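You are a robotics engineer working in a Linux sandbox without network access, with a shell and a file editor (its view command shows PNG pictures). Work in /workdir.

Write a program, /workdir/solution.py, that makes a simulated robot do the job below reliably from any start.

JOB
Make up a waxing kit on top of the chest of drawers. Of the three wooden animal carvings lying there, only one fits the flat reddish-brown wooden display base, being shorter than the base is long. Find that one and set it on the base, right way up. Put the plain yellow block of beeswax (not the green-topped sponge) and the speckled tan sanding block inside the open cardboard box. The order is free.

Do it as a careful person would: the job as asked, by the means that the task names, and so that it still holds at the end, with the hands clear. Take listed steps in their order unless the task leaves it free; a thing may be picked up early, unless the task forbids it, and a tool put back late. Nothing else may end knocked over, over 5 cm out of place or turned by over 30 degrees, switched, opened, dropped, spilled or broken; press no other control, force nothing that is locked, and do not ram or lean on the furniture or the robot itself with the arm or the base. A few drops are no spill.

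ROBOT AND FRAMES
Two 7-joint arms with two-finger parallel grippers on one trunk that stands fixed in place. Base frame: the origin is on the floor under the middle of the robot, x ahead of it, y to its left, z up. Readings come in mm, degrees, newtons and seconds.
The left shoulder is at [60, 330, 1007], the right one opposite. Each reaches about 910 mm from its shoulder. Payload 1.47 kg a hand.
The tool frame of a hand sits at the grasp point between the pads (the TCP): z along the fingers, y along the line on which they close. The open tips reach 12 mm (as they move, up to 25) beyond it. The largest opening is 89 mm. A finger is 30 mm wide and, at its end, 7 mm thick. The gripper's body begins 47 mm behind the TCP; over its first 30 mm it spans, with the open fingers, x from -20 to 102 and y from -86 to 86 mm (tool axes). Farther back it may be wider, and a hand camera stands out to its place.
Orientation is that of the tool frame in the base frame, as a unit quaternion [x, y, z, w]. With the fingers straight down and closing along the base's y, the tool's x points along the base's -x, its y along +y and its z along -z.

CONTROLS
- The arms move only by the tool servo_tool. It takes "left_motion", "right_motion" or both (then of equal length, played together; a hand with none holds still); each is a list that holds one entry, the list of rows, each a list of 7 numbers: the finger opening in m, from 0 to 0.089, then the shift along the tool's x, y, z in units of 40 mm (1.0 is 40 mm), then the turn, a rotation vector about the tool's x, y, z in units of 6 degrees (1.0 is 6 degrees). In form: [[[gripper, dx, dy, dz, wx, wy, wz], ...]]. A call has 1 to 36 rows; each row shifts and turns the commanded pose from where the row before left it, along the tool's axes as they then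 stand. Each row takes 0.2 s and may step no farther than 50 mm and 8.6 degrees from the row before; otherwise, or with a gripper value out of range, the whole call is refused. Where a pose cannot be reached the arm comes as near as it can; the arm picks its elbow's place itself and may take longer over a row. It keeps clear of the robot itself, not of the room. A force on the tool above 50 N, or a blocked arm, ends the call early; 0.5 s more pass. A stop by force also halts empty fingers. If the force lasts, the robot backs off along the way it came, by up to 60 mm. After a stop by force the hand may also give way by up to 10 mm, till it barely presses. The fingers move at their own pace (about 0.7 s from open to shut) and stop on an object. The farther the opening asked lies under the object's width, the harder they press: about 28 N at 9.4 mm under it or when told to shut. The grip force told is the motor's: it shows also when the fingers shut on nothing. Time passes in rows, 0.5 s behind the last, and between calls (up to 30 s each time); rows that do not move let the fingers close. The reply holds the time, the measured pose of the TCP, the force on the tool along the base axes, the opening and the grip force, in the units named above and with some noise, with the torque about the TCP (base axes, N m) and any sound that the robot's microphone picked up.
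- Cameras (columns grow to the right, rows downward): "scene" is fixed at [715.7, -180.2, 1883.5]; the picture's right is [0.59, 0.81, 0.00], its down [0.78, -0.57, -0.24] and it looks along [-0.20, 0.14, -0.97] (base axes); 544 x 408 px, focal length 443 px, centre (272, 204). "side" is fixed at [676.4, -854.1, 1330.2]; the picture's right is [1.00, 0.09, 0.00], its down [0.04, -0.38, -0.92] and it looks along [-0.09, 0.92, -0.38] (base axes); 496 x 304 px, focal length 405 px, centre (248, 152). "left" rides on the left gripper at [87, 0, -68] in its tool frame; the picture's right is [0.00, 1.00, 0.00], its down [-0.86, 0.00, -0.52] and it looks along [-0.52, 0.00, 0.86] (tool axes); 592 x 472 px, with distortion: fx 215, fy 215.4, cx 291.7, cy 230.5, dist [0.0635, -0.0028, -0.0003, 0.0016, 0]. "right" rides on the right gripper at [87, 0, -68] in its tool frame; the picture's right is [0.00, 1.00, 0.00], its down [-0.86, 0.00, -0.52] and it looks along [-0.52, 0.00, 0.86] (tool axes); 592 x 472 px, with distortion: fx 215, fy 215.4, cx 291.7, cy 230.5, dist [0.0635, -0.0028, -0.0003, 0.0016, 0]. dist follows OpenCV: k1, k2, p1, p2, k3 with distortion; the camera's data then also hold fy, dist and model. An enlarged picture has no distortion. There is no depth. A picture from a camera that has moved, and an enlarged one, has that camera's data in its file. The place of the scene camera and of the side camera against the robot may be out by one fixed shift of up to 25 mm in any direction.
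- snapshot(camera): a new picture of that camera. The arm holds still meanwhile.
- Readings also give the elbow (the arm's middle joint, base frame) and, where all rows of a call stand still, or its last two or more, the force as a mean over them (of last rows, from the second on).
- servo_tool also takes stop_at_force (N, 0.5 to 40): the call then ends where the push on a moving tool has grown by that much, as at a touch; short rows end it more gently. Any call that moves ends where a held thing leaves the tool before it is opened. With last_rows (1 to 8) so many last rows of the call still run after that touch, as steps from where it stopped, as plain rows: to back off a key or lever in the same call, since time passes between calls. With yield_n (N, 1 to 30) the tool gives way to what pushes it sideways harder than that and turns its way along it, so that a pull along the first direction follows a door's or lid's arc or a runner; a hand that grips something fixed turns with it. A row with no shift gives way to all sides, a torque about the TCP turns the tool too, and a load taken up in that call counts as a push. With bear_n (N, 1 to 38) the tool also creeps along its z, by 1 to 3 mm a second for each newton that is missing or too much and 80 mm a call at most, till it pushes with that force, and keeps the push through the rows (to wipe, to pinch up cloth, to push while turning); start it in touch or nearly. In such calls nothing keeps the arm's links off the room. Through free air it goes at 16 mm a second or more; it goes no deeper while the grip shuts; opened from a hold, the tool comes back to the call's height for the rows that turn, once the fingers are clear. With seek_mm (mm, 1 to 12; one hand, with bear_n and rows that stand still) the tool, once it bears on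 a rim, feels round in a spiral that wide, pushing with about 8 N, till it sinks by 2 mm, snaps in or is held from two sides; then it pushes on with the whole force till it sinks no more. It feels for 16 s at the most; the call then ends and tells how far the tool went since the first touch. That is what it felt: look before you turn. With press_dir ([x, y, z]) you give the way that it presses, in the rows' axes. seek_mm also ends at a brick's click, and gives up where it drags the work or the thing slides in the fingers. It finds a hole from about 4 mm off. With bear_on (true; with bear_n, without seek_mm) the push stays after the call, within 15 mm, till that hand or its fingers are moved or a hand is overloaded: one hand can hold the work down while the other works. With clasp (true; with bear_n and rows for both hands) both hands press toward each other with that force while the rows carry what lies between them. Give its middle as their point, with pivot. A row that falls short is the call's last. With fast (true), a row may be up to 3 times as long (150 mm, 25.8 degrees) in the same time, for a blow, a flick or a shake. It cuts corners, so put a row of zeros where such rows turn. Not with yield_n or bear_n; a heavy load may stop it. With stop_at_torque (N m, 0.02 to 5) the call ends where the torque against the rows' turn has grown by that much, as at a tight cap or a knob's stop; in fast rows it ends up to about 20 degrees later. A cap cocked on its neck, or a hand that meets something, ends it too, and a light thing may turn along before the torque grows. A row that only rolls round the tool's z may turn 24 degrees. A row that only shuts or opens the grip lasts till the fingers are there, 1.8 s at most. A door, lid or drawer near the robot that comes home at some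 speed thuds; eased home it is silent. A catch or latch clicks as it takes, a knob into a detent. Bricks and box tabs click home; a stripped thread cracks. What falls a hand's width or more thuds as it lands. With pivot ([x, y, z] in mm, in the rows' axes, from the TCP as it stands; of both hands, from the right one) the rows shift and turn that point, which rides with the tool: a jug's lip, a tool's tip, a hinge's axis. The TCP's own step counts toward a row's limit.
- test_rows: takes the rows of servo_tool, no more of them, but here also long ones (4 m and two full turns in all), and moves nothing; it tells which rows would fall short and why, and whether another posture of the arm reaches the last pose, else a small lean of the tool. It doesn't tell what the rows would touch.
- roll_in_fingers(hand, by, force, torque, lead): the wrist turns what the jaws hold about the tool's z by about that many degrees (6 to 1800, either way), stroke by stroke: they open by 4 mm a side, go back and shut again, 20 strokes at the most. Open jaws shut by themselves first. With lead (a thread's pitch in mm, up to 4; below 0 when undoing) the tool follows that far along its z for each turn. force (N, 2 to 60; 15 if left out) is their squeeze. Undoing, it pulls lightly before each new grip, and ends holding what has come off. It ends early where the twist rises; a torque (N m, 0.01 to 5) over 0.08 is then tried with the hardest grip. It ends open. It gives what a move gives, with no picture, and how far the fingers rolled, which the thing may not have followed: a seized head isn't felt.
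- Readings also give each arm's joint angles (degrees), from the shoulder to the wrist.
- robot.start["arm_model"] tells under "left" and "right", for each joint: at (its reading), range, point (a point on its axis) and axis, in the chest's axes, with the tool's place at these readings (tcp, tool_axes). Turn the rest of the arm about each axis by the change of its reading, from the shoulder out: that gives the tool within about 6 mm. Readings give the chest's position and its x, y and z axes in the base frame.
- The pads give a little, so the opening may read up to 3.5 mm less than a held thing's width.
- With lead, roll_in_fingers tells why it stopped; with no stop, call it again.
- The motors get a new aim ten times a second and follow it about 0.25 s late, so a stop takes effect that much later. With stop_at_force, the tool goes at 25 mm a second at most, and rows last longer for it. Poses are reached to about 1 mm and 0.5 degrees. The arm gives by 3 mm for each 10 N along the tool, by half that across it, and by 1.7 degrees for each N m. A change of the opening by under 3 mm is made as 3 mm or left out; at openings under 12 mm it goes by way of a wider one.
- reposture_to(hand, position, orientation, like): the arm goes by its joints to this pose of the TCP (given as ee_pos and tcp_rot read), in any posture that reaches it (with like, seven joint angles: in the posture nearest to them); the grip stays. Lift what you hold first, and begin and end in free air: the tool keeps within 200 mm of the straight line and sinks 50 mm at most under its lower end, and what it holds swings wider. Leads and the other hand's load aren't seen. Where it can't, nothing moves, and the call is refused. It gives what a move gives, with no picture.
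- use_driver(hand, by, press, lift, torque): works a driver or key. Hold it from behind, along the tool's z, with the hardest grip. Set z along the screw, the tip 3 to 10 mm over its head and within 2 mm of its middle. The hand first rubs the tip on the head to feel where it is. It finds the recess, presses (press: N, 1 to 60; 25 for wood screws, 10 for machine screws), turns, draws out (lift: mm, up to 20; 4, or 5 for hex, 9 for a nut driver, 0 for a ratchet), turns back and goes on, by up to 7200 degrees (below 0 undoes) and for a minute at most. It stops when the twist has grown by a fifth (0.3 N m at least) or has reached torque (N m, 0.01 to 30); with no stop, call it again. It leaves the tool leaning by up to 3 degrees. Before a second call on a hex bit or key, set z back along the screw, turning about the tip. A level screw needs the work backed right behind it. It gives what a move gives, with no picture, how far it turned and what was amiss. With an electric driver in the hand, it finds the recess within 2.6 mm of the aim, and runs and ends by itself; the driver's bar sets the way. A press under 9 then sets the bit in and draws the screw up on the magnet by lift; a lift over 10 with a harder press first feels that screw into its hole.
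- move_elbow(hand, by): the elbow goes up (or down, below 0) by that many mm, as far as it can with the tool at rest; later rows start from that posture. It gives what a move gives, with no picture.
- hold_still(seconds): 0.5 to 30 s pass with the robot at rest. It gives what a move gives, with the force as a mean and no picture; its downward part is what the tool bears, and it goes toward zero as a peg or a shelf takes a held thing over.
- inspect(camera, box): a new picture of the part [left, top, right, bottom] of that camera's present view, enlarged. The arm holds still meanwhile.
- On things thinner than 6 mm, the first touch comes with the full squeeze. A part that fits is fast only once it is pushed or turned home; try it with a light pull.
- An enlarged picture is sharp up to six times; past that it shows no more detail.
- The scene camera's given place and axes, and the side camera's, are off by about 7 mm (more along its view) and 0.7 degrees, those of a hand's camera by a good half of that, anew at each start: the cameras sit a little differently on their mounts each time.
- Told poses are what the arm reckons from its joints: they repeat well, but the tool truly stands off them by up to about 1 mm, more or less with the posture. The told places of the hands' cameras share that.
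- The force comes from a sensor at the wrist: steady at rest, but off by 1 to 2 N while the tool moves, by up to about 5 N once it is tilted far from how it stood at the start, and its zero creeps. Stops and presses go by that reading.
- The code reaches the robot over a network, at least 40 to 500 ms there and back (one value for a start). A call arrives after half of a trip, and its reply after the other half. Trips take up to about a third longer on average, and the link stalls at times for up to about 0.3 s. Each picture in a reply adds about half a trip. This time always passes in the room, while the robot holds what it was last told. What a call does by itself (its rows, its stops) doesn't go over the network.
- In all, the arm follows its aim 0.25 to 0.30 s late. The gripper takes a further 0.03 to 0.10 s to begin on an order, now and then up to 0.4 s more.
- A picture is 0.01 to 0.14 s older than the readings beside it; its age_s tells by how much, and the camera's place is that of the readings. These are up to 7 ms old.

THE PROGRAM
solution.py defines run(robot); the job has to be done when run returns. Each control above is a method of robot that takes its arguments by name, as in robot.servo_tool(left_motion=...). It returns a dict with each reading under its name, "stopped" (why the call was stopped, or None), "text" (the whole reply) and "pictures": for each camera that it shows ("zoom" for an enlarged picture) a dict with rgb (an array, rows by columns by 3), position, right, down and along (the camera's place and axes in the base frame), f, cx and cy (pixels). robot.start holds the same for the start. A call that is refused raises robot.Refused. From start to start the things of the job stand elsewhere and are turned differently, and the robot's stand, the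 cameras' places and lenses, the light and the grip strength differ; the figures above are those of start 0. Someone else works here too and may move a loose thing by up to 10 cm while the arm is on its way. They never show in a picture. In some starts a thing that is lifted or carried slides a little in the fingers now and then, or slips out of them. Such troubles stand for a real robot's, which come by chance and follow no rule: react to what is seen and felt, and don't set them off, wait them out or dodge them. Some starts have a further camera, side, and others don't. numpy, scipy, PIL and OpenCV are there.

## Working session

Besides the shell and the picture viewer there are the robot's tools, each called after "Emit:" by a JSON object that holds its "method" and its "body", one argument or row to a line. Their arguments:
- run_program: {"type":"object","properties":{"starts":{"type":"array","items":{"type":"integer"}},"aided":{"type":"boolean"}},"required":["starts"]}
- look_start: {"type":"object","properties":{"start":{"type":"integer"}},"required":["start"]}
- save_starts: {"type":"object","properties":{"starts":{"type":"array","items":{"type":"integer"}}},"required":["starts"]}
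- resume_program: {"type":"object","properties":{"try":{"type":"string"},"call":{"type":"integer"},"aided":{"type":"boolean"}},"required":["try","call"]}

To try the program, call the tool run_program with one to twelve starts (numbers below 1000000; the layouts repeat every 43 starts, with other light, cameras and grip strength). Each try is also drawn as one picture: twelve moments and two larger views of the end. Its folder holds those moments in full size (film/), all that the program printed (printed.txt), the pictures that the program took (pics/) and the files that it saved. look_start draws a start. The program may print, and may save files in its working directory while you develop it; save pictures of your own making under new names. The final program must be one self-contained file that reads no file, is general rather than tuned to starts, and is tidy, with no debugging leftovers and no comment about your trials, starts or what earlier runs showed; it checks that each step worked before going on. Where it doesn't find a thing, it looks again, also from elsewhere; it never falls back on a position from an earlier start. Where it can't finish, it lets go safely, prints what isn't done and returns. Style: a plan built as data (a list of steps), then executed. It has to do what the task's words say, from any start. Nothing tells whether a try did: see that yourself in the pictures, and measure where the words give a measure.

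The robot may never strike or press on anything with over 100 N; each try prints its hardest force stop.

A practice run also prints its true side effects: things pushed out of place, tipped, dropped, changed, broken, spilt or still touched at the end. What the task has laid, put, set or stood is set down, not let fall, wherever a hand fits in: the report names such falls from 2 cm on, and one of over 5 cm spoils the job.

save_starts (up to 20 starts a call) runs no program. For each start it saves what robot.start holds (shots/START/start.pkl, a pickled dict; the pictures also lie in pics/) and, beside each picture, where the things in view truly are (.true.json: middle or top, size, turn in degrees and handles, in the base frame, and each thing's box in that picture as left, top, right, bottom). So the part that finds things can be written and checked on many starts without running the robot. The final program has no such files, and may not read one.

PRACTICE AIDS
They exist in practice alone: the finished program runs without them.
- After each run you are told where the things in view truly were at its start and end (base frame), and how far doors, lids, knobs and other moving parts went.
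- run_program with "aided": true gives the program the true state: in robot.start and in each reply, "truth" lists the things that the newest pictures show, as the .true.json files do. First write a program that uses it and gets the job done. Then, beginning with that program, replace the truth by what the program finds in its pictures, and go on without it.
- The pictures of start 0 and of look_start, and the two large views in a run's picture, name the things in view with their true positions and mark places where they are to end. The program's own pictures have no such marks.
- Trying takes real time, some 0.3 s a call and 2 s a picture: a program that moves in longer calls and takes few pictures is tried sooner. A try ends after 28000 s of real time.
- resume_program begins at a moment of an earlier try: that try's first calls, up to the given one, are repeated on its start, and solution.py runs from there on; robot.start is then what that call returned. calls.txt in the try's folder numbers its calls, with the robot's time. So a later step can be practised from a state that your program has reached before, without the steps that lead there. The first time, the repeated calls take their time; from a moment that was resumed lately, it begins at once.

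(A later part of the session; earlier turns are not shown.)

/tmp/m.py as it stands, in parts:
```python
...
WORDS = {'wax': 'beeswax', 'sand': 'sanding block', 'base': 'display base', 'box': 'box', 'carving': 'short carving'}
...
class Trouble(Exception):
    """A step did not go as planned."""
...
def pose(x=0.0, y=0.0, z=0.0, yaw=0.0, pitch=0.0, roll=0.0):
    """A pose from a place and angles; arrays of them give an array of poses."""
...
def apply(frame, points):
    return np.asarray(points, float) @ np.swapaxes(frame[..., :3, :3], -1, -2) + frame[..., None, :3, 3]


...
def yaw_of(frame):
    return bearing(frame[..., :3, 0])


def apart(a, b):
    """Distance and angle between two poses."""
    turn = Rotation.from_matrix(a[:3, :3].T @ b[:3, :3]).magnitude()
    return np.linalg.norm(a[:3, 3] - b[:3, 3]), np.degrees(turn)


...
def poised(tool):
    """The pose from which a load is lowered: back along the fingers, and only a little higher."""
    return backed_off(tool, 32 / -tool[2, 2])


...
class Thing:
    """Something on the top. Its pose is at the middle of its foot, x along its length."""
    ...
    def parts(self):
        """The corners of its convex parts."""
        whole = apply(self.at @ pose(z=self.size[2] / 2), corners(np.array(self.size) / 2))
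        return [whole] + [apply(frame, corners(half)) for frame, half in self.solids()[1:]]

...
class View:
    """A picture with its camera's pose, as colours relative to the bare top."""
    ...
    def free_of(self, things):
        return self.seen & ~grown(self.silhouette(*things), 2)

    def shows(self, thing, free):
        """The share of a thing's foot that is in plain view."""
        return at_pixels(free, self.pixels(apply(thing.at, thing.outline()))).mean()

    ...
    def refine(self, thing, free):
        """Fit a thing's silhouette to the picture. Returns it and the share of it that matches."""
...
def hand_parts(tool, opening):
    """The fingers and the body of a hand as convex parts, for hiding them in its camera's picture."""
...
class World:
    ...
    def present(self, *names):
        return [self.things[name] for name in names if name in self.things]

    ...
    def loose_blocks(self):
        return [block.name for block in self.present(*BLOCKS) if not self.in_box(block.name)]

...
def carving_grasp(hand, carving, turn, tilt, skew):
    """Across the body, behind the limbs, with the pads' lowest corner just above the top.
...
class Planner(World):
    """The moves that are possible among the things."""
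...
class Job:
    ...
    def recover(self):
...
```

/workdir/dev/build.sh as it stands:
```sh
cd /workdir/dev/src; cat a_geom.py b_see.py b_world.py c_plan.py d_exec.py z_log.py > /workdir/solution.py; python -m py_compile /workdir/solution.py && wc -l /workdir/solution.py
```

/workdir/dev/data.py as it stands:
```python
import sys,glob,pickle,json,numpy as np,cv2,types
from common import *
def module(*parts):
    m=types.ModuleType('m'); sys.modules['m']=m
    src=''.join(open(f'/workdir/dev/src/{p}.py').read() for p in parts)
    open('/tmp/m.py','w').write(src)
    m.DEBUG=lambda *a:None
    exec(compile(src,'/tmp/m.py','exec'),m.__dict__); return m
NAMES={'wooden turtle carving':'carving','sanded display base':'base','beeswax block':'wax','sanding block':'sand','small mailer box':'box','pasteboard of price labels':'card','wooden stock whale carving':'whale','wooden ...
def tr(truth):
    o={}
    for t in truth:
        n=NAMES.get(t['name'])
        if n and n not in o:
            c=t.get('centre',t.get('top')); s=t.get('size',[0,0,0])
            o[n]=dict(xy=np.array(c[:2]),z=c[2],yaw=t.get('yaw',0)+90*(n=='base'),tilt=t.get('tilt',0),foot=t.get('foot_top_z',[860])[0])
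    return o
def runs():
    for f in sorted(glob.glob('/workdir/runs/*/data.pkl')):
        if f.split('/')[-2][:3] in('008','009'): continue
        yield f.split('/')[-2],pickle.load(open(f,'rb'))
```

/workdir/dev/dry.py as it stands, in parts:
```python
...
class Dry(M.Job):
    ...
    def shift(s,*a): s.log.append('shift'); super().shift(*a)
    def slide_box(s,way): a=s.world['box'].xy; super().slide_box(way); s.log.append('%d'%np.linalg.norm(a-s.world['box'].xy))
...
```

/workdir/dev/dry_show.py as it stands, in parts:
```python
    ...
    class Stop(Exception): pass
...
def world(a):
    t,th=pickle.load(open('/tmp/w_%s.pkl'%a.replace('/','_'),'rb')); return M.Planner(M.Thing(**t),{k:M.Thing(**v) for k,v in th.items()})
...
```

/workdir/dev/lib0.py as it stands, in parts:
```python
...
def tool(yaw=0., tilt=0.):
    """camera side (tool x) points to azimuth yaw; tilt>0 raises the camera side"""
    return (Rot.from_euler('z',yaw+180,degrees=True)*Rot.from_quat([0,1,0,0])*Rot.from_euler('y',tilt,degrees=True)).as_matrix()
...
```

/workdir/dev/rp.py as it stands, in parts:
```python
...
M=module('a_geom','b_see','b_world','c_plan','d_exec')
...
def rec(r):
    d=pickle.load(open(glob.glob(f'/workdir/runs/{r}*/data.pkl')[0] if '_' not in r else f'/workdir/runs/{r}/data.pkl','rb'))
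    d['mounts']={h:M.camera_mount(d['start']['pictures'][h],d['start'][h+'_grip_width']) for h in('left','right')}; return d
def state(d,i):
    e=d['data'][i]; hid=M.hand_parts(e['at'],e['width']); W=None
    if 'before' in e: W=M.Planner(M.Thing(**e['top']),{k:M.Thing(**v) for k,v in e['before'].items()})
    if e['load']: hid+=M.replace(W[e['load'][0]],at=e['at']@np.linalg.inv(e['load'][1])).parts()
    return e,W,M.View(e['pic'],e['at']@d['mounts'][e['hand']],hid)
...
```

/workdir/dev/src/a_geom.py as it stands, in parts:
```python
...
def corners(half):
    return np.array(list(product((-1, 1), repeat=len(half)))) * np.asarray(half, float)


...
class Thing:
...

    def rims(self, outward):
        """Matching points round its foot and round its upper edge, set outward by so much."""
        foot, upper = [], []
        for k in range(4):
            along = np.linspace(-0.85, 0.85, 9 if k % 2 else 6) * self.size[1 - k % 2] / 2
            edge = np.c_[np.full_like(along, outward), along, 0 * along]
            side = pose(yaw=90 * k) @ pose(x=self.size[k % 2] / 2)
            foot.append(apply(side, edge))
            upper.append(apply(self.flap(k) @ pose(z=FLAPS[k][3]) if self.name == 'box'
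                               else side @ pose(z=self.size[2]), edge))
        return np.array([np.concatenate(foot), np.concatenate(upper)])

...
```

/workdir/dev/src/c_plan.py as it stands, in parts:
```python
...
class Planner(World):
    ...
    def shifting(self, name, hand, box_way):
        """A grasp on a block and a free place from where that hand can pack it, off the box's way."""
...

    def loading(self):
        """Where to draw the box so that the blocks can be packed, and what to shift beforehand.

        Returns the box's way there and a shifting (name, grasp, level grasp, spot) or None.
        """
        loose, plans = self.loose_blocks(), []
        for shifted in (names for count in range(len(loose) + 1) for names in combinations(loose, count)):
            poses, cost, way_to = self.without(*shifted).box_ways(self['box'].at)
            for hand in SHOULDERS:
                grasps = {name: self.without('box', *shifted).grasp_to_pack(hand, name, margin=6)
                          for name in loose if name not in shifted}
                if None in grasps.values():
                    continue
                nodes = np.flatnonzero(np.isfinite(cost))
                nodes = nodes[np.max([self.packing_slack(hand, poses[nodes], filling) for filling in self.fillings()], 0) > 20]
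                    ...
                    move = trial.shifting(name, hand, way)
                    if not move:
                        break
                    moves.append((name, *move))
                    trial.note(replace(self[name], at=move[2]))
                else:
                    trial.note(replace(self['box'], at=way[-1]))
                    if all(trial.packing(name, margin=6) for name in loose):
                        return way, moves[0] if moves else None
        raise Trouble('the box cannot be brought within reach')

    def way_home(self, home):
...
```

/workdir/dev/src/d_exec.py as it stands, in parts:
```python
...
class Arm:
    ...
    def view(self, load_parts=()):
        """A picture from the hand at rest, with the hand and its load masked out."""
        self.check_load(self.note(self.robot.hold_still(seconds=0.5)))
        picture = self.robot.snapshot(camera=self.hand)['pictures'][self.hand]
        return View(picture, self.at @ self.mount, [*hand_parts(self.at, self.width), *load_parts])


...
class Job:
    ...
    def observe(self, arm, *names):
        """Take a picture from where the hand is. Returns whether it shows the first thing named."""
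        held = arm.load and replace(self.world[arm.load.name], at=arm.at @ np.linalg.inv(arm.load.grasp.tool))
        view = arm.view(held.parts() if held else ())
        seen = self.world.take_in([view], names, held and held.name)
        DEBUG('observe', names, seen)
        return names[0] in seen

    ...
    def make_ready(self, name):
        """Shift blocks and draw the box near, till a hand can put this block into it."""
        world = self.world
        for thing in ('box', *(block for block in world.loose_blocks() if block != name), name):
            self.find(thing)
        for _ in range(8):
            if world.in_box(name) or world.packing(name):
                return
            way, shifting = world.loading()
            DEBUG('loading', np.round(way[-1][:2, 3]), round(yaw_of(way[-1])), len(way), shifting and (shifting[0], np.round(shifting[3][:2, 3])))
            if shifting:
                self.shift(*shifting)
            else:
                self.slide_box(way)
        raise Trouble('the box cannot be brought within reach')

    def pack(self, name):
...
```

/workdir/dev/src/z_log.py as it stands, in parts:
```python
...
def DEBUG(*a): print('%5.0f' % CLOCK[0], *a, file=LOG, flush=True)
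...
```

```bash
cd /workdir; head -90 runs/020_start36/debug.txt | cut -c1-200; grep -E "BIG|further" runs/020_start3*/debug.txt
```

```text
    0 == look over the top
    4 swing left [ 330.  300. 1230.] [0.5 0.2] None
    9 swing right [ 571.  -37. 1200.] [0.5 0.1] None
   13 swing right [ 329. -300. 1230.] [0.6 0.2] None
   15 swing left [ 574.  273. 1200.] [1.1 0.3] None
   19 swing left [ 330.  300. 1230.] [0.4 0.1] None
   21 swing right [ 577. -215. 1200.] [0.9 0.5] None
   22   view 2 ['carving 6.0 67.8 BIG', 'base 1.8 -0.6', 'wax 1.5 -0.0', 'box 3.4 -0.2', 'sand 1.1 0.2', 'box 3.4 -0.2'] 5.3s {'wax': (519, -183, 83), 'sand': (581, -324, 88), 'base': (794, 77, 75), '
   22 survey 3 []
   22 == set the carving that fits on the display base
   30 swing right [ 330. -300. 1231.] [0.9 0.5] None
   33 swing left [ 752.   92. 1085.] [0.5 0.3] None
   34   view 3 ['base 0.6 -0.4'] 0.2s {'base': (797, 77, 76)}
   34 observe ('base', 'base') {'box', 'base'}
   38 swing left [ 556.  116. 1086.] [0.6 0.3] None
   39   view 4 ['carving 2.7 -1.1'] 0.1s {'carving': (595, 95, 20)}
   39 observe ('carving', 'carving') {'carving', 'box', 'base', 'labels'}
   44 move left [541.  76. 932.] [0.7 0.3] 61.9 None
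   45   view 5 [] 0.7s {'carving': (595, 95, 20)}
   45 observe ('carving',) {'base'}
   45 trouble the short carving is not to be seen where it was
   48 move left [501.  62. 975.] [0.5 0.2] 61.9 None
   48 == set the carving that fits on the display base
   49 move left [ 502.   62. 1085.] [1.1 0.3] 61.9 None
   51 grip 88.8 88.9
   53 swing left [ 755.   92. 1085.] [1.4 0.3] None
   54   view 6 ['base 0.7 -0.4'] 0.2s {'base': (797, 77, 76)}
   54 observe ('base', 'base') {'box', 'base'}
   57 swing left [ 554.  112. 1085.] [1.1 0.1] None
   58   view 7 ['carving 2.5 1.0'] 0.1s {'carving': (560, 36, 16)}
   58 observe ('carving', 'carving') {'carving', 'box', 'base', 'labels'}
   60 swing left [ 522.   59. 1085.] [0.8 0.2] None
   61   view 8 ['carving 2.8 0.2'] 0.2s {'carving': (561, 36, 15)}
   61 observe ('carving', 'carving') {'carving', 'box', 'base', 'labels'}
   66 move left [506.  21. 932.] [0.4 0.2] 61.9 None
   67   view 9 ['carving 2.6 0.4'] 0.0s {'carving': (560, 37, 15)}
   67 observe ('carving',) {'carving'}
   72 move left [545.  33. 890.] [1.7 0.1] 61.9 None
   74 grip 0 46.3
   76 move left [504.  22. 932.] [0.4 0.2] 46.3 None
   80 move left [788. 123. 941.] [1.  0.4] 46.3 None
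   82   view 10 [] 0.0s {'base': (797, 77, 76)}
   82 observe ('base',) set()
   82 trouble the display base is not to be seen where it was
   84 move left [780. 164. 984.] [0.3 0.1] 46.3 None
   89 move left [516.  24. 922.] [0.6 0.3] 46.3 None
   91 move left [540.  31. 896.] [0.7 0.4] 46.3 None
   94 move left [548.  33. 891.] [2.8 0.5] 46.3 stopped in row 9 (left hand): the force on the tool changed by as much as was asked; the commanded pose now lies on the row's line, as far along as the 
   94 lowered [1.8 0.2 0.7]
   95 grip 58.3 58.0
   97 move left [507.  22. 933.] [0.9 0. ] 58.0 None
   97 == set the carving that fits on the display base
  100 move left [ 507.   22. 1085.] [0.6 0.4] 58.0 None
  101 grip 88.8 88.9
  104 swing left [ 754.   91. 1086.] [1.  0.2] None
  105   view 11 ['base 0.5 -0.4'] 0.2s {'base': (796, 77, 76)}
  105 observe ('base', 'base') {'box', 'base'}
  108 swing left [ 523.   59. 1085.] [0.9 0.3] None
  109   view 12 ['carving 2.8 0.0'] 0.1s {'carving': (564, 37, 15)}
  109 observe ('carving', 'carving') {'carving', 'box', 'base', 'labels'}
  113 move left [510.  22. 933.] [0.5 0.3] 61.9 None
  115   view 13 ['carving 2.1 -0.3'] 0.1s {'carving': (563, 37, 15)}
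  115 observe ('carving',) {'carving'}
  118 move left [550.  34. 890.] [0.7 0.5] 61.9 None
  120 grip 0 46.3
  122 move left [509.  23. 932.] [0.7 0. ] 46.3 None
  127 move left [787. 121. 943.] [1.3 0.4] 46.0 None
  128   view 14 [] 0.0s {'base': (796, 77, 76)}
  128 observe ('base',) set()
  128 trouble the display base is not to be seen where it was
  130 move left [780. 164. 985.] [0.4 0. ] 46.0 None
  135 move left [519.  26. 922.] [0.4 0.2] 46.0 None
  137 move left [543.  32. 897.] [0.7 0.2] 46.0 None
  140 move left [551.  34. 890.] [2.2 0.3] 46.0 None
  140 lowered [ 1.3 -0.  -0.2]
  141 grip 58.0 57.7
  144 move left [510.  23. 931.] [1.7 0. ] 57.7 None
  144 == set the carving that fits on the display base
  146 move left [ 510.   23. 1085.] [0.6 0.2] 57.7 None
  147 grip 88.8 88.9
  150 swing left [ 753.   91. 1086.] [0.7 0.1] None
  151   view 15 ['base 0.8 -0.5'] 0.2s {'base': (797, 77, 75)}
  151 observe ('base', 'base') {'box', 'base'}
  154 swing left [ 526.   59. 1085.] [0.6 0.1] None
  155   view 16 ['carving 3.0 -0.9'] 0.1s {'carving': (563, 37, 19)}
  155 observe ('carving', 'carving') {'carving', 'box', 'base', 'labels'}
  161 move left [509.  18. 933.] [0.4 0.2] 61.6 None
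  163   view 17 ['carving 2.2 -0.3'] 0.0s {'carving': (562, 37, 20)}
  163 observe ('carving',) {'carving'}
  167 move left [548.  33. 890.] [1.  0.2] 61.6 None
runs/020_start32/debug.txt:  244   view 28 ['wax 4.1 -7.4 BIG', 'box 2.1 0.6', 'box 2.1 0.6'] 1.0s {'wax': (789, 491, 2), 'box': (744, 522, 142)}
runs/020_start32/debug.txt:  273   view 32 ['carving 7.1 1.2 BIG', 'base 1.6 0.6'] 0.7s {'base': (463, 727, 145), 'carving': (464, 726, 144)}
runs/020_start34/debug.txt:   55   view 7 ['carving 6.1 18.0 BIG'] 0.1s {'carving': (656, 200, -85)}
runs/020_start36/debug.txt:   22   view 2 ['carving 6.0 67.8 BIG', 'base 1.8 -0.6', 'wax 1.5 -0.0', 'box 3.4 -0.2', 'sand 1.1 0.2', 'box 3.4 -0.2'] 5.3s {'wax': (519, -183, 83), 'sand': (581, -324, 88), 'base': (794, 77, 75), 'box': (724, -147, 87), 'carving': (597, 98, 89)}
```

View /workdir/runs/020_start36/film.png

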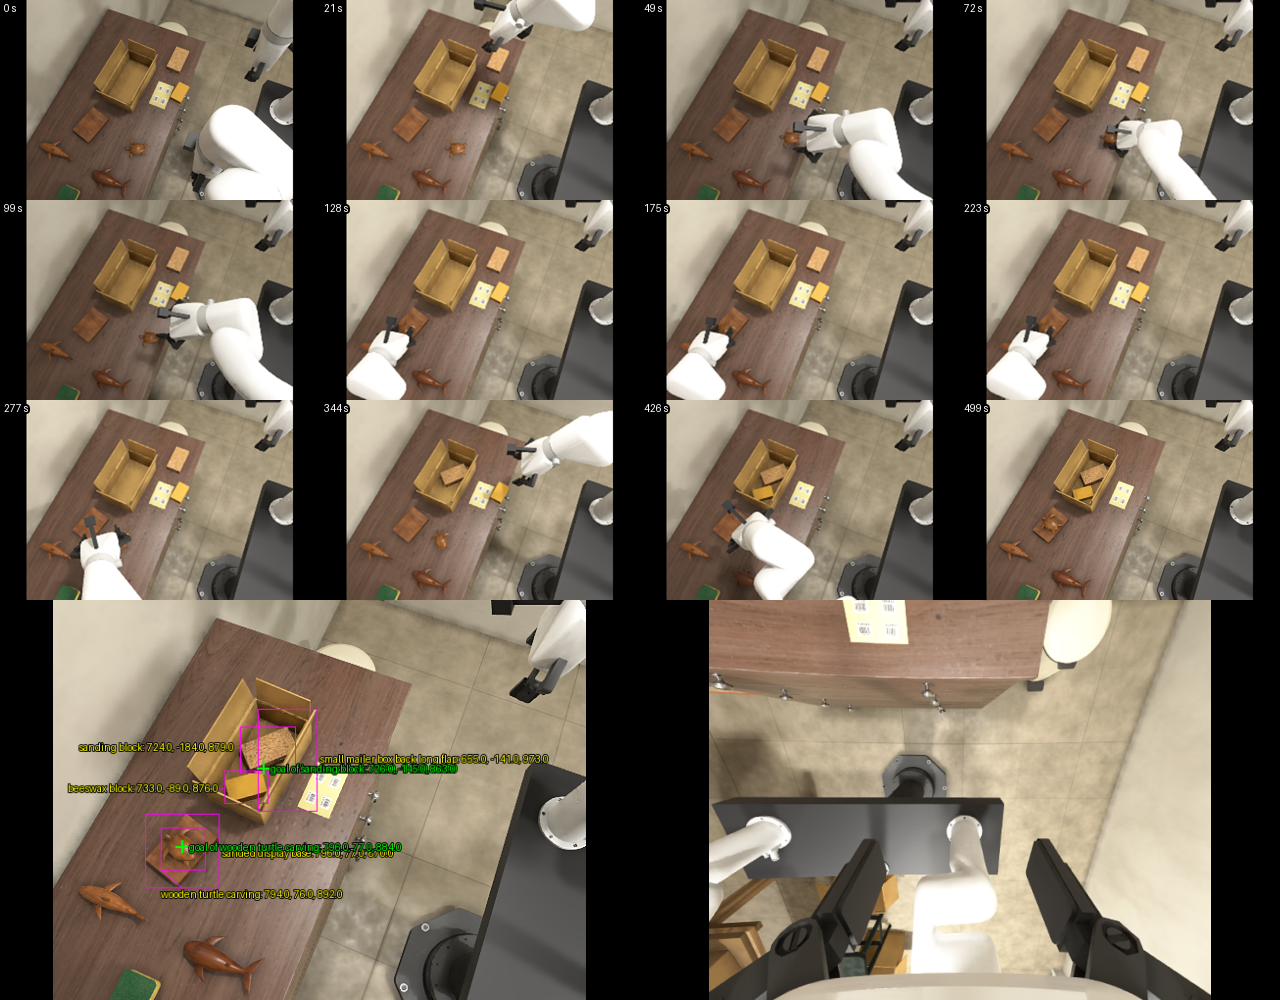

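```bash
cd /workdir/dev; cat rp.py; python rp.py 020_start36:10 020_start36:14; sed -n 90,260p ../runs/020_start36/debug.txt | grep -E "view|trouble|grip|==" | cut -c1-150
```

```text
from data import *
import functools
M=module('a_geom','b_see','b_world','c_plan','d_exec')
@functools.lru_cache(4)
def rec(r):
    d=pickle.load(open(glob.glob(f'/workdir/runs/{r}*/data.pkl')[0] if '_' not in r else f'/workdir/runs/{r}/data.pkl','rb'))
    d['mounts']={h:M.camera_mount(d['start']['pictures'][h],d['start'][h+'_grip_width']) for h in('left','right')}; return d
def state(d,i):
    e=d['data'][i]; hid=M.hand_parts(e['at'],e['width']); W=None
    if 'before' in e: W=M.Planner(M.Thing(**e['top']),{k:M.Thing(**v) for k,v in e['before'].items()})
    if e['load']: hid+=M.replace(W[e['load'][0]],at=e['at']@np.linalg.inv(e['load'][1])).parts()
    return e,W,M.View(e['pic'],e['at']@d['mounts'][e['hand']],hid)
def pic(e,v,W,txt=''):
    im=M.undistorted(e['pic'])[0].astype(np.uint8); im[~v.seen]=im[~v.seen]//2+np.uint8([0,0,60])
    for t in (W.others() if W else ()):
        P=M.apply(t.at,t.shape) if t.name=='carving' else t.edge_points()[0]
        for u in v.pixels(P[(P-v.camera[:3,3])@v.camera[:3,2]>5]): cv2.circle(im,(int(u[0]+.5),int(u[1]+.5)),0,(0,255,0),-1)
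    return label(im,txt)
if __name__=='__main__':
    ims=[]
    for a in sys.argv[1:]:
        r,i=a.split(':'); e,W,v=state(rec(r),int(i))
        for n in e.get('sought',()):
            if n in M.LOOKS and n in W.things:
                free=v.free_of([] if n=='box' else W.present('box')); f,s=v.refine(W[n],free)
                face=v.smooth[v.cover([M.apply(f.at,f.rims(-4)[1])])&free]
                print(a,n,'shows %.2f score %.2f colour %.1f'%(v.shows(W[n],free),s,v.colour_fits(f,free)),np.median(face,0).round(2),M.apart(f.at,W[n].at))
        if W: print(a,e['sought'],W.take_in([v],e['sought'],e['load'] and e['load'][0]))
        ims.append(pic(e,v,W,a))
    save('g.png',tile(ims,min(3,len(ims))))
020_start36:10 base shows 0.24 score 0.00 colour 1.0 [0.09 0.18 0.26] (np.float64(0.0), np.float64(0.0))
020_start36:10 ('base',) set()
020_start36:14 base shows 0.24 score 0.00 colour 1.0 [0.09 0.18 0.26] (np.float64(0.0), np.float64(0.0))
020_start36:14 ('base',) set()
  168 grip 0 46.3
  176   view 18 [] 0.0s {'base': (797, 77, 75)}
  176 trouble the display base is not to be seen where it was
  191 grip 58.0 57.7
  193 == set the carving that fits on the display base
  197 grip 88.8 88.9
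  201   view 19 ['base 0.7 -0.5'] 0.2s {'base': (797, 77, 76)}
  205   view 20 ['carving 3.1 0.7'] 0.2s {'carving': (563, 37, 18)}
  211   view 21 ['carving 2.4 1.0'] 0.0s {'carving': (562, 37, 18)}
  217 grip 0 46.3
  225   view 22 [] 0.0s {'base': (797, 77, 76)}
  225 trouble the display base is not to be seen where it was
  239 grip 58.0 57.7
  241 == set the carving that fits on the display base
  245 grip 88.8 88.9
  249   view 23 ['base 0.9 -0.6'] 0.2s {'base': (797, 76, 75)}
  253   view 24 ['carving 3.1 0.6'] 0.2s {'carving': (563, 35, 14)}
  259   view 25 ['carving 2.5 0.7'] 0.0s {'carving': (562, 36, 14)}
  265 grip 0 46.3
  270 trouble the short carving slipped out of the fingers
  271 grip 62.0 62.4
  273 == put the sanding block in the box
  277 grip 88.8 88.9
  283   view 26 ['box 2.4 -0.4', 'box 2.4 -0.4'] 1.2s {'box': (725, -147, 87)}
  288   view 27 ['wax 1.7 0.7'] 0.1s {'wax': (518, -184, 84)}
  291   view 28 ['sand 2.4 0.0'] 0.1s {'sand': (580, -324, 88)}
  298   view 29 ['sand 0.9 0.1'] 0.1s {'sand': (582, -325, 88)}
  304 grip 0 61.9
  310   view 30 ['box 0.6 -0.4', 'box 0.6 -0.4'] 0.7s {'box': (726, -146, 87)}
  326 grip 69 68.9
  332 grip 88.8 88.9
  336   view 31 ['box 2.0 -0.4', 'sand 2.2 -0.4', 'box 2.0 -0.4'] 1.1s {'sand': (722, -185, 47), 'box': (725, -146, 87)}
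  336 == put the beeswax in the box
  340   view 32 ['box 2.2 -0.4', 'box 2.2 -0.4'] 1.2s {'box': (725, -147, 87)}
  344   view 33 ['wax 1.4 0.4'] 0.1s {'wax': (519, -185, 83)}
  351   view 34 ['wax 0.8 0.6'] 0.1s {'wax': (520, -185, 84)}
  357 grip 0 50.4
  358 trouble the beeswax slipped out of the fingers
  360 grip 66 66.0
  362 == put the beeswax in the box
  364 grip 88.8 88.9
  368   view 35 ['box 2.2 -0.5', 'box 2.2 -0.5'] 1.2s {'box': (725, -147, 87)}
  373   view 36 ['wax 1.0 1.2'] 0.1s {'wax': (519, -188, 82)}
  379   view 37 ['wax 0.7 1.0'] 0.1s {'wax': (520, -189, 82)}
  385 grip 0 50.4
  392   view 38 ['box 1.1 -0.5', 'box 1.1 -0.5'] 0.6s {'box': (726, -146, 86)}
  405 grip 57 57.2
  411 grip 88.8 88.4
  414   view 39 ['wax 2.0 2.6', 'box 2.0 -0.4', 'box 2.0 -0.4'] 1.2s {'wax': (731, -90, 42), 'box': (725, -147, 87)}
  414 == set the carving that fits on the display base
  423   view 40 ['base 0.7 -0.4'] 0.2s {'base': (797, 77, 76)}
  427   view 41 ['carving 3.9 -0.6'] 0.1s {'carving': (662, 85, -52)}
  432   view 42 ['carving 3.2 0.0'] 0.1s {'carving': (662, 86, -51)}
  439 grip 0 46.3
  440 trouble the short carving slipped out of the fingers
  442 grip 61.937992095947266 62.4
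  444 == set the carving that fits on the display base
  447 grip 88.8 88.9
  450   view 43 ['base 0.9 -0.4'] 0.2s {'base': (797, 76, 76)}
  454   view 44 ['carving 2.7 0.4'] 0.1s {'carving': (651, 101, -49)}
  459   view 45 ['carving 3.1 0.7'] 0.0s {'carving': (652, 101, -48)}
  464 grip 0 46.3
```

View /workdir/view/g.png

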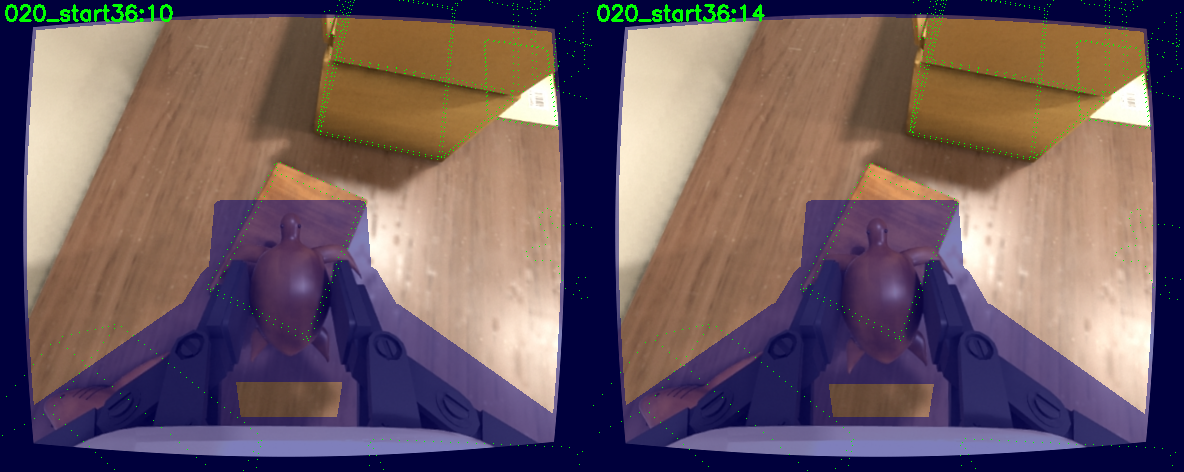

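```bash
cd /workdir/dev; cat > t_hid.py <<'E'
from rp import *
d=rec('020_start36'); e,W,v=state(d,10); c=W['carving']; base=W['base']
print(c.size,c.grip_at,c.waist)
for tilt in (25,35,45,52):
  for turn in (0,180):
    row=[]
    for askew in (0,12,25,40,55,75,90):
        r=[]
        for hull in (0,1):
            g=M.carving_grasp('left',c,turn,tilt,0); place=base.at@M.pose(z=20,yaw=askew); tool=M.poised(place@g.tool)
            held=M.replace(c,at=tool@np.linalg.inv(g.tool))
            vv=M.View(e['pic'],tool@d['mounts']['left'],M.hand_parts(tool,46)+([M.apply(held.at,held.shape)] if hull else held.parts()))
            r.append(vv.shows(base,vv.seen))
        row.append('%.2f/%.2f'%tuple(r))
    print(tilt,turn,*row)
E
python t_hid.py
```

```text
(np.float64(83.73825290009626), np.float64(78.10049879224485), 24.0) -5.75947536182187 46.73799133300781
25 0 0.34/0.48 0.34/0.48 0.33/0.50 0.29/0.60 0.29/0.60 0.29/0.62 0.36/0.57
25 180 0.38/0.47 0.38/0.47 0.36/0.47 0.34/0.50 0.34/0.57 0.40/0.52 0.40/0.52
35 0 0.31/0.48 0.31/0.48 0.28/0.50 0.29/0.59 0.29/0.60 0.22/0.57 0.33/0.57
35 180 0.38/0.47 0.36/0.43 0.36/0.41 0.34/0.47 0.36/0.53 0.33/0.50 0.36/0.50
45 0 0.31/0.48 0.29/0.48 0.24/0.50 0.26/0.55 0.28/0.59 0.16/0.55 0.00/0.53
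45 180 0.34/0.45 0.34/0.45 0.33/0.43 0.33/0.45 0.33/0.53 0.29/0.47 0.36/0.47
52 0 0.31/0.48 0.29/0.48 0.24/0.50 0.22/0.53 0.24/0.59 0.16/0.55 0.00/0.53
52 180 0.34/0.45 0.34/0.45 0.33/0.43 0.29/0.45 0.33/0.53 0.28/0.47 0.36/0.47
```

```bash
cd /workdir/dev; cat > t_hid2.py <<'E'
from rp import *
import multiprocessing as mp
def one(r):
    try: d=rec(r)
    except Exception as x: return []
    out=[]
    for i,e in enumerate(d['data']):
        if e['load'] and e['load'][0]=='carving' and 'before' in e:
            W=M.Planner(M.Thing(**e['top']),{k:M.Thing(**{a:b for a,b in v.items() if a in M.Thing.__dataclass_fields__}) for k,v in e['before'].items()})
            held=M.replace(W['carving'],at=e['at']@np.linalg.inv(e['load'][1])); s=[]
            for parts in (held.parts(),[M.apply(held.at,held.shape)]):
                v=M.View(e['pic'],e['at']@d['mounts'][e['hand']],M.hand_parts(e['at'],e['width'])+parts)
                f,sc=v.refine(W['base'],v.free_of(W.present('box'))); s.append('%.2f d%.1f a%.1f'%(sc,*M.apart(f.at,W['base'].at)))
            out.append(f"{r}:{i} h{held.at[2,3]-880:.0f} "+' | '.join(s))
    return out
rs=sorted(os.path.basename(os.path.dirname(p)) for p in glob.glob('/workdir/runs/0[12]*/data.pkl'))
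with mp.Pool(2) as p:
    for o in p.imap(one,rs):
        for l in o: print(l)
E
python t_hid2.py
```

```text
Traceback (most recent call last):
  File "/workdir/dev/t_hid2.py", line 16, in <module>
    rs=sorted(os.path.basename(os.path.dirname(p)) for p in glob.glob('/workdir/runs/0[12]*/data.pkl'))
  File "/workdir/dev/t_hid2.py", line 16, in <genexpr>
    rs=sorted(os.path.basename(os.path.dirname(p)) for p in glob.glob('/workdir/runs/0[12]*/data.pkl'))
              ^^
NameError: name 'os' is not defined. Did you forget to import 'os'?
```

```bash
cd /workdir/dev; sed -i 's/^import multiprocessing as mp/import multiprocessing as mp, os/' t_hid2.py; python t_hid2.py
```

```text
multiprocessing.pool.RemoteTraceback: 
"""
Traceback (most recent call last):
  File "/workdir/dev/t_hid2.py", line 8, in one
    if e['load'] and e['load'][0]=='carving' and 'before' in e:
       ~^^^^^^^^
KeyError: 'load'
"""

The above exception was the direct cause of the following exception:

Traceback (most recent call last):
  File "/workdir/dev/t_hid2.py", line 18, in <module>
    for o in p.imap(one,rs):
             ~~~~~~^^^^^^^^
KeyError: 'load'
```

```bash
cd /workdir/dev; sed -i "s/if e\['load'\] and/if e.get('load') and/" t_hid2.py; python t_hid2.py 2>&1 | tail -60
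```

```text
012_start2:6 h54 0.61 d0.9 a0.6 | 0.81 d0.7 a0.4
012_start3:6 h55 0.64 d1.4 a0.3 | 0.83 d1.4 a0.2
013_start10:9 h36 0.69 d1.2 a0.7 | 0.80 d1.5 a0.3
013_start2:6 h54 0.59 d0.4 a0.3 | 0.83 d0.2 a0.2
013_start4:12 h49 0.51 d1.4 a0.1 | 0.83 d1.2 a0.1
013_start5:6 h54 0.74 d1.1 a0.5 | 0.83 d1.0 a0.4
013_start7:6 h55 0.59 d2.0 a0.1 | 0.81 d2.1 a0.2
013_start8:9 h55 0.59 d0.5 a0.1 | 0.83 d0.4 a0.1
014_start11:15 h54 0.69 d1.8 a0.6 | 0.78 d1.8 a0.4
014_start12:10 h55 0.64 d0.2 a0.3 | 0.83 d0.2 a0.3
014_start13:9 h55 0.74 d0.4 a0.9 | 0.81 d0.4 a0.9
014_start14:10 h54 0.74 d0.5 a0.0 | 0.78 d0.5 a0.0
014_start15:9 h55 0.59 d0.9 a0.3 | 0.81 d0.9 a0.3
014_start16:6 h55 0.74 d1.7 a0.3 | 0.81 d1.7 a0.3
015_start18:9 h54 0.59 d1.0 a0.0 | 0.78 d0.9 a0.2
015_start18:13 h55 0.59 d0.3 a0.3 | 0.81 d0.2 a0.1
015_start19:9 h50 0.69 d1.5 a0.1 | 0.76 d1.6 a0.0
015_start19:13 h42 0.69 d0.2 a0.1 | 0.78 d0.3 a0.1
017_start17:6 h49 0.61 d0.9 a0.1 | 0.86 d1.0 a0.1
017_start21:6 h55 0.69 d1.3 a0.2 | 0.86 d1.1 a0.5
018_start22:6 h55 0.66 d1.3 a0.4 | 0.88 d1.2 a0.4
018_start23:6 h49 0.61 d1.8 a0.7 | 0.88 d1.9 a0.4
019_start24:15 h32 0.56 d0.8 a1.9 | 0.64 d0.8 a0.5
019_start25:6 h33 0.59 d1.1 a1.2 | 0.76 d0.9 a1.0
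019_start26:6 h33 0.59 d0.7 a0.2 | 0.78 d0.9 a0.3
019_start27:6 h32 0.61 d0.9 a0.5 | 0.78 d1.1 a0.4
019_start28:10 h32 0.61 d0.8 a0.1 | 0.74 d0.7 a0.1
019_start29:15 h34 0.61 d1.6 a0.7 | 0.76 d1.6 a0.5
020_start30:6 h32 0.59 d1.0 a0.7 | 0.78 d0.9 a0.6
020_start32:10 h32 0.59 d0.9 a0.4 | 0.78 d0.9 a0.4
020_start33:6 h33 0.54 d1.3 a0.6 | 0.88 d1.6 a0.2
020_start34:10 h32 0.59 d0.7 a0.6 | 0.78 d0.5 a0.6
020_start35:6 h33 0.59 d2.4 a0.3 | 0.74 d2.5 a0.3
020_start36:10 h32 0.00 d0.0 a0.0 | 0.86 d1.2 a0.6
020_start36:14 h33 0.00 d0.0 a0.0 | 0.86 d0.7 a0.5
020_start36:18 h31 0.49 d0.5 a1.4 | 0.88 d1.3 a0.1
020_start36:22 h33 0.00 d0.0 a0.0 | 0.83 d1.1 a0.5
020_start36:46 h32 0.59 d0.6 a0.2 | 0.98 d0.4 a0.3
```

```bash
cd /workdir/dev; python - <<'E'
import re
p='src/a_geom.py'; s=open(p).read()
s=s.replace('''    def rims(self, outward):''','''    def hull(self):
        """Points that span it closely: a carving's outline, else its corners."""
        return self.parts()[0] if self.shape is None else apply(self.at, self.shape)

    def rims(self, outward):''')
open(p,'w').write(s)
p='src/d_exec.py'; s=open(p).read()
s=s.replace("view = arm.view(held.parts() if held else ())","view = arm.view([held.hull()] if held else [])")
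open(p,'w').write(s)
E
sed -i "s/hid+=M.replace(W\[e\['load'\]\[0\]\],at=e\['at'\]@np.linalg.inv(e\['load'\]\[1\])).parts()/hid+=[M.replace(W[e['load'][0]],at=e['at']@np.linalg.inv(e['load'][1])).hull()]/" rp.py
sh build.sh; cat dry_show.py; python dry_show.py 35/1 6/2 42/1 2>&1 | tail
```

```text
1558 /workdir/solution.py
from dry import *
import pickle
def f(a):
    i,seed=map(int,a.split('/')); j=Dry(i,seed); M.Job=lambda r:j
    class Stop(Exception): pass
    def rec(t):
        if 'not where' not in str(t): raise Stop(str(t))
        Dry.recover(j,t)
    j.recover=rec; msg=''
    try:
        with contextlib.redirect_stdout(io.StringIO()): M.run(None)
    except Stop as e: msg=str(e)
    pickle.dump((j.world.top.__dict__,{k:v.__dict__ for k,v in j.world.things.items()}),open(f'/tmp/w_{i}_{seed}.pkl','wb'))
    print(a,msg,{n:(t.xy.round(),round(float(M.yaw_of(t.at)))) for n,t in j.world.things.items() if n in('wax','sand','box','carving')})
    return draw(j.world,txt=a)
def world(a):
    t,th=pickle.load(open('/tmp/w_%s.pkl'%a.replace('/','_'),'rb')); return M.Planner(M.Thing(**t),{k:M.Thing(**v) for k,v in th.items()})
if __name__=='__main__':
    with mp.Pool(2) as p: save('g.png',tile(p.map(f,sys.argv[1:]),3 if len(sys.argv)>5 else 2))
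Traceback (most recent call last):
  File "/workdir/dev/dry_show.py", line 19, in <module>
    with mp.Pool(2) as p: save('g.png',tile(p.map(f,sys.argv[1:]),3 if len(sys.argv)>5 else 2))
                                            ~~~~~^^^^^^^^^^^^^^^^
TypeError: f.<locals>.rec() missing 1 required positional argument: 't'
```

```bash
cd /workdir/dev; python - <<'E'
s=open('dry_show.py').read()
s=s.replace('''    def rec(t):
        if 'not where' not in str(t): raise Stop(str(t))
        Dry.recover(j,t)''','''    def rec():
        t=sys.exc_info()[1]
        if 'not where' not in str(t): raise Stop(str(t))
        Dry.recover(j)''')
open('dry_show.py','w').write(s)
E
python dry_show.py 35/1 6/2 42/1 2>&1 | tail
```

```text
6/2 the box cannot be brought within reach {'wax': (array([ 874., -240.]), -97), 'box': (array([827., -81.]), -157), 'sand': (array([646.,  62.]), 34), 'carving': (array([813., 107.]), -37)}
35/1 the box cannot be brought within reach {'wax': (array([ 640., -368.]), -31), 'box': (array([ 767., -151.]), -93), 'sand': (array([ 985., -359.]), -137), 'carving': (array([844.,  95.]), -157)}
42/1 the box cannot be brought within reach {'wax': (array([ 557., -319.]), -168), 'box': (array([720., -54.]), 76), 'sand': (array([ 703., -225.]), -18), 'carving': (array([766., 187.]), 56)}
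```

View /workdir/view/g.png

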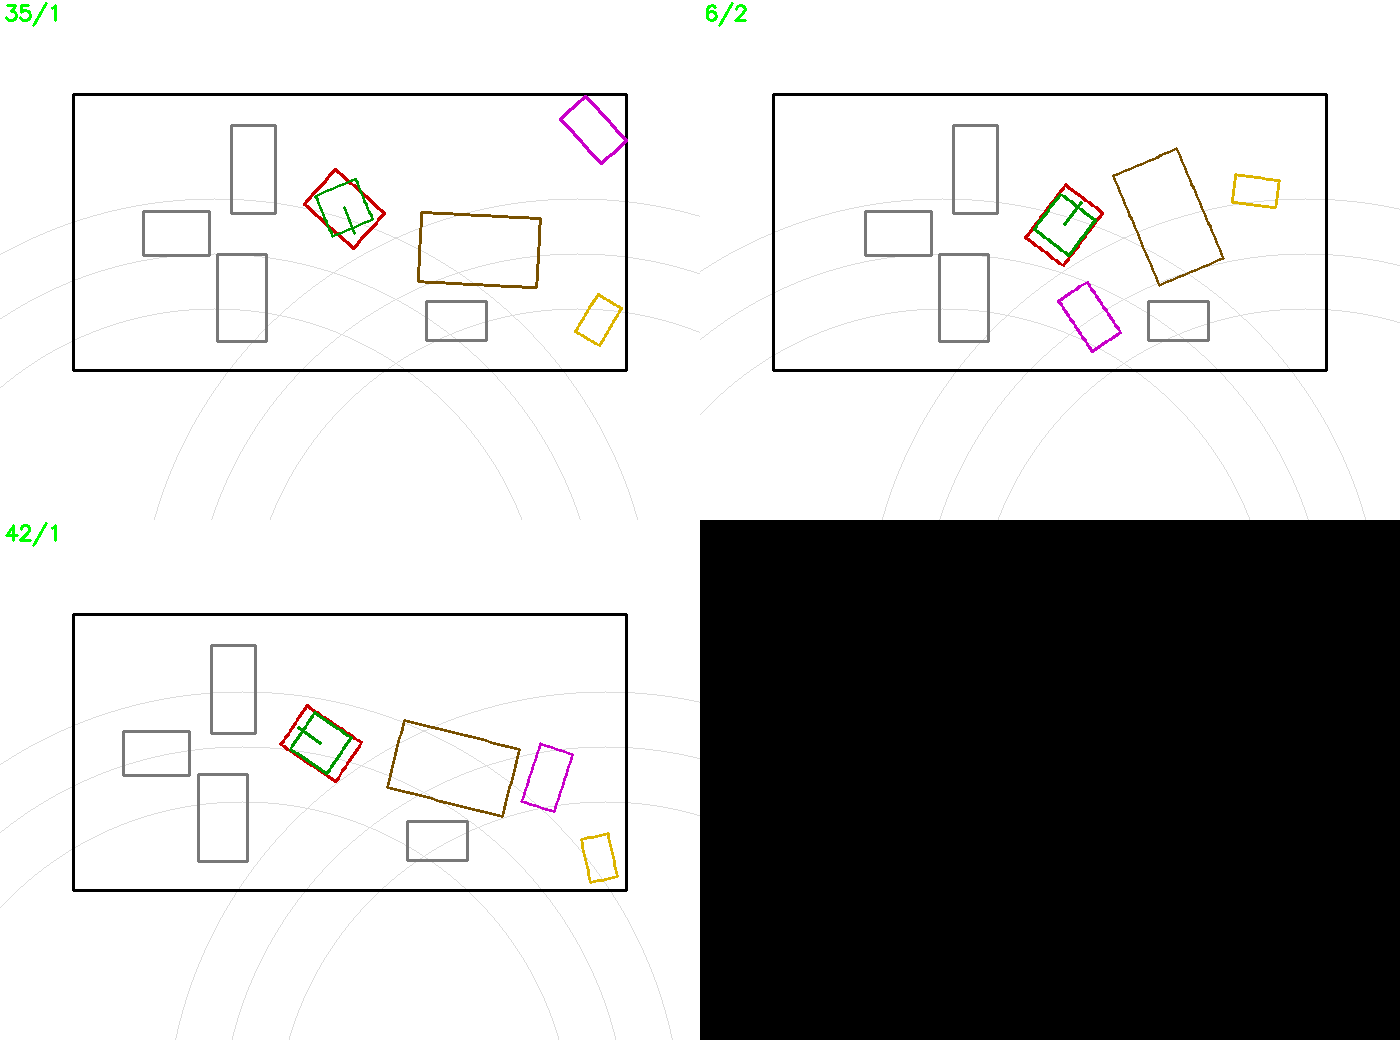

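```bash
cd /workdir/dev; python - <<'E'
p='src/c_plan.py'; s=open(p).read()
s=s.replace('''    def loading(self):
        """Where to draw the box so that the blocks can be packed, and what to shift beforehand.

        Returns the box's way there and a shifting (name, grasp, level grasp, spot) or None.
        """
        loose, plans = self.loose_blocks(), []
''','''    def loading(self, loose):
        """Where to draw the box so that these blocks can be packed, or None if there is no such place.

        Returns the box's way there and the shiftings (name, grasp, level grasp, spot) needed beforehand.
        """
        plans = []
''')
s=s.replace('''                        return way, moves[0] if moves else None
        raise Trouble('the box cannot be brought within reach')
''','''                        return way, moves
        return None
''')
open(p,'w').write(s)
p='src/d_exec.py'; s=open(p).read()
s=s.replace('''            way, shifting = world.loading()
            DEBUG('loading', np.round(way[-1][:2, 3]), round(yaw_of(way[-1])), len(way), shifting and (shifting[0], np.round(shifting[3][:2, 3])))
            if shifting:
                self.shift(*shifting)
            else:
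                self.slide_box(way)
        raise Trouble('the box cannot be brought within reach')
''','''            loading = world.loading(world.loose_blocks()) or world.loading([name])
            if not loading:
                break
            way, shiftings = loading
            DEBUG('loading', np.round(way[-1][:2, 3]), round(yaw_of(way[-1])), len(way), [(s[0], np.round(s[3][:2, 3])) for s in shiftings])
            if shiftings:
                self.shift(*shiftings[0])
            else:
                self.slide_box(way)
        raise Trouble(f'no hand can take the {WORDS[name]} and reach into the box with it')
''')
open(p,'w').write(s)
E
sh build.sh; python dry.py "[6]" "[2]"; python dry.py "[35,42]" "[1]"
```

```text
1561 /workdir/solution.py
6/2 FAIL carving:l shift ~sand shift sand:r shift ~wax box:r 119 sand:r box:r 120 t0 sl16 cl-1sand 52s {'no hand can take the beeswax and reach into the box with it.'}
1 failed of 1
35/1 FAIL carving:l shift ~sand box:r 16 ~wax wax:r box:r 16 t25 sl19 cl0wax 50s {'no hand can take the sanding block and reach into the box with it.'}
42/1 ok carving:l shift ~wax box:r 72 ~sand wax:r box:r 72 shift sand:r box:r 60 sand:r box:r 60 t0 sl17 cl-1sand 52s {'no hand can take the sanding block and reach into the box with it.'}
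1 failed of 2
```

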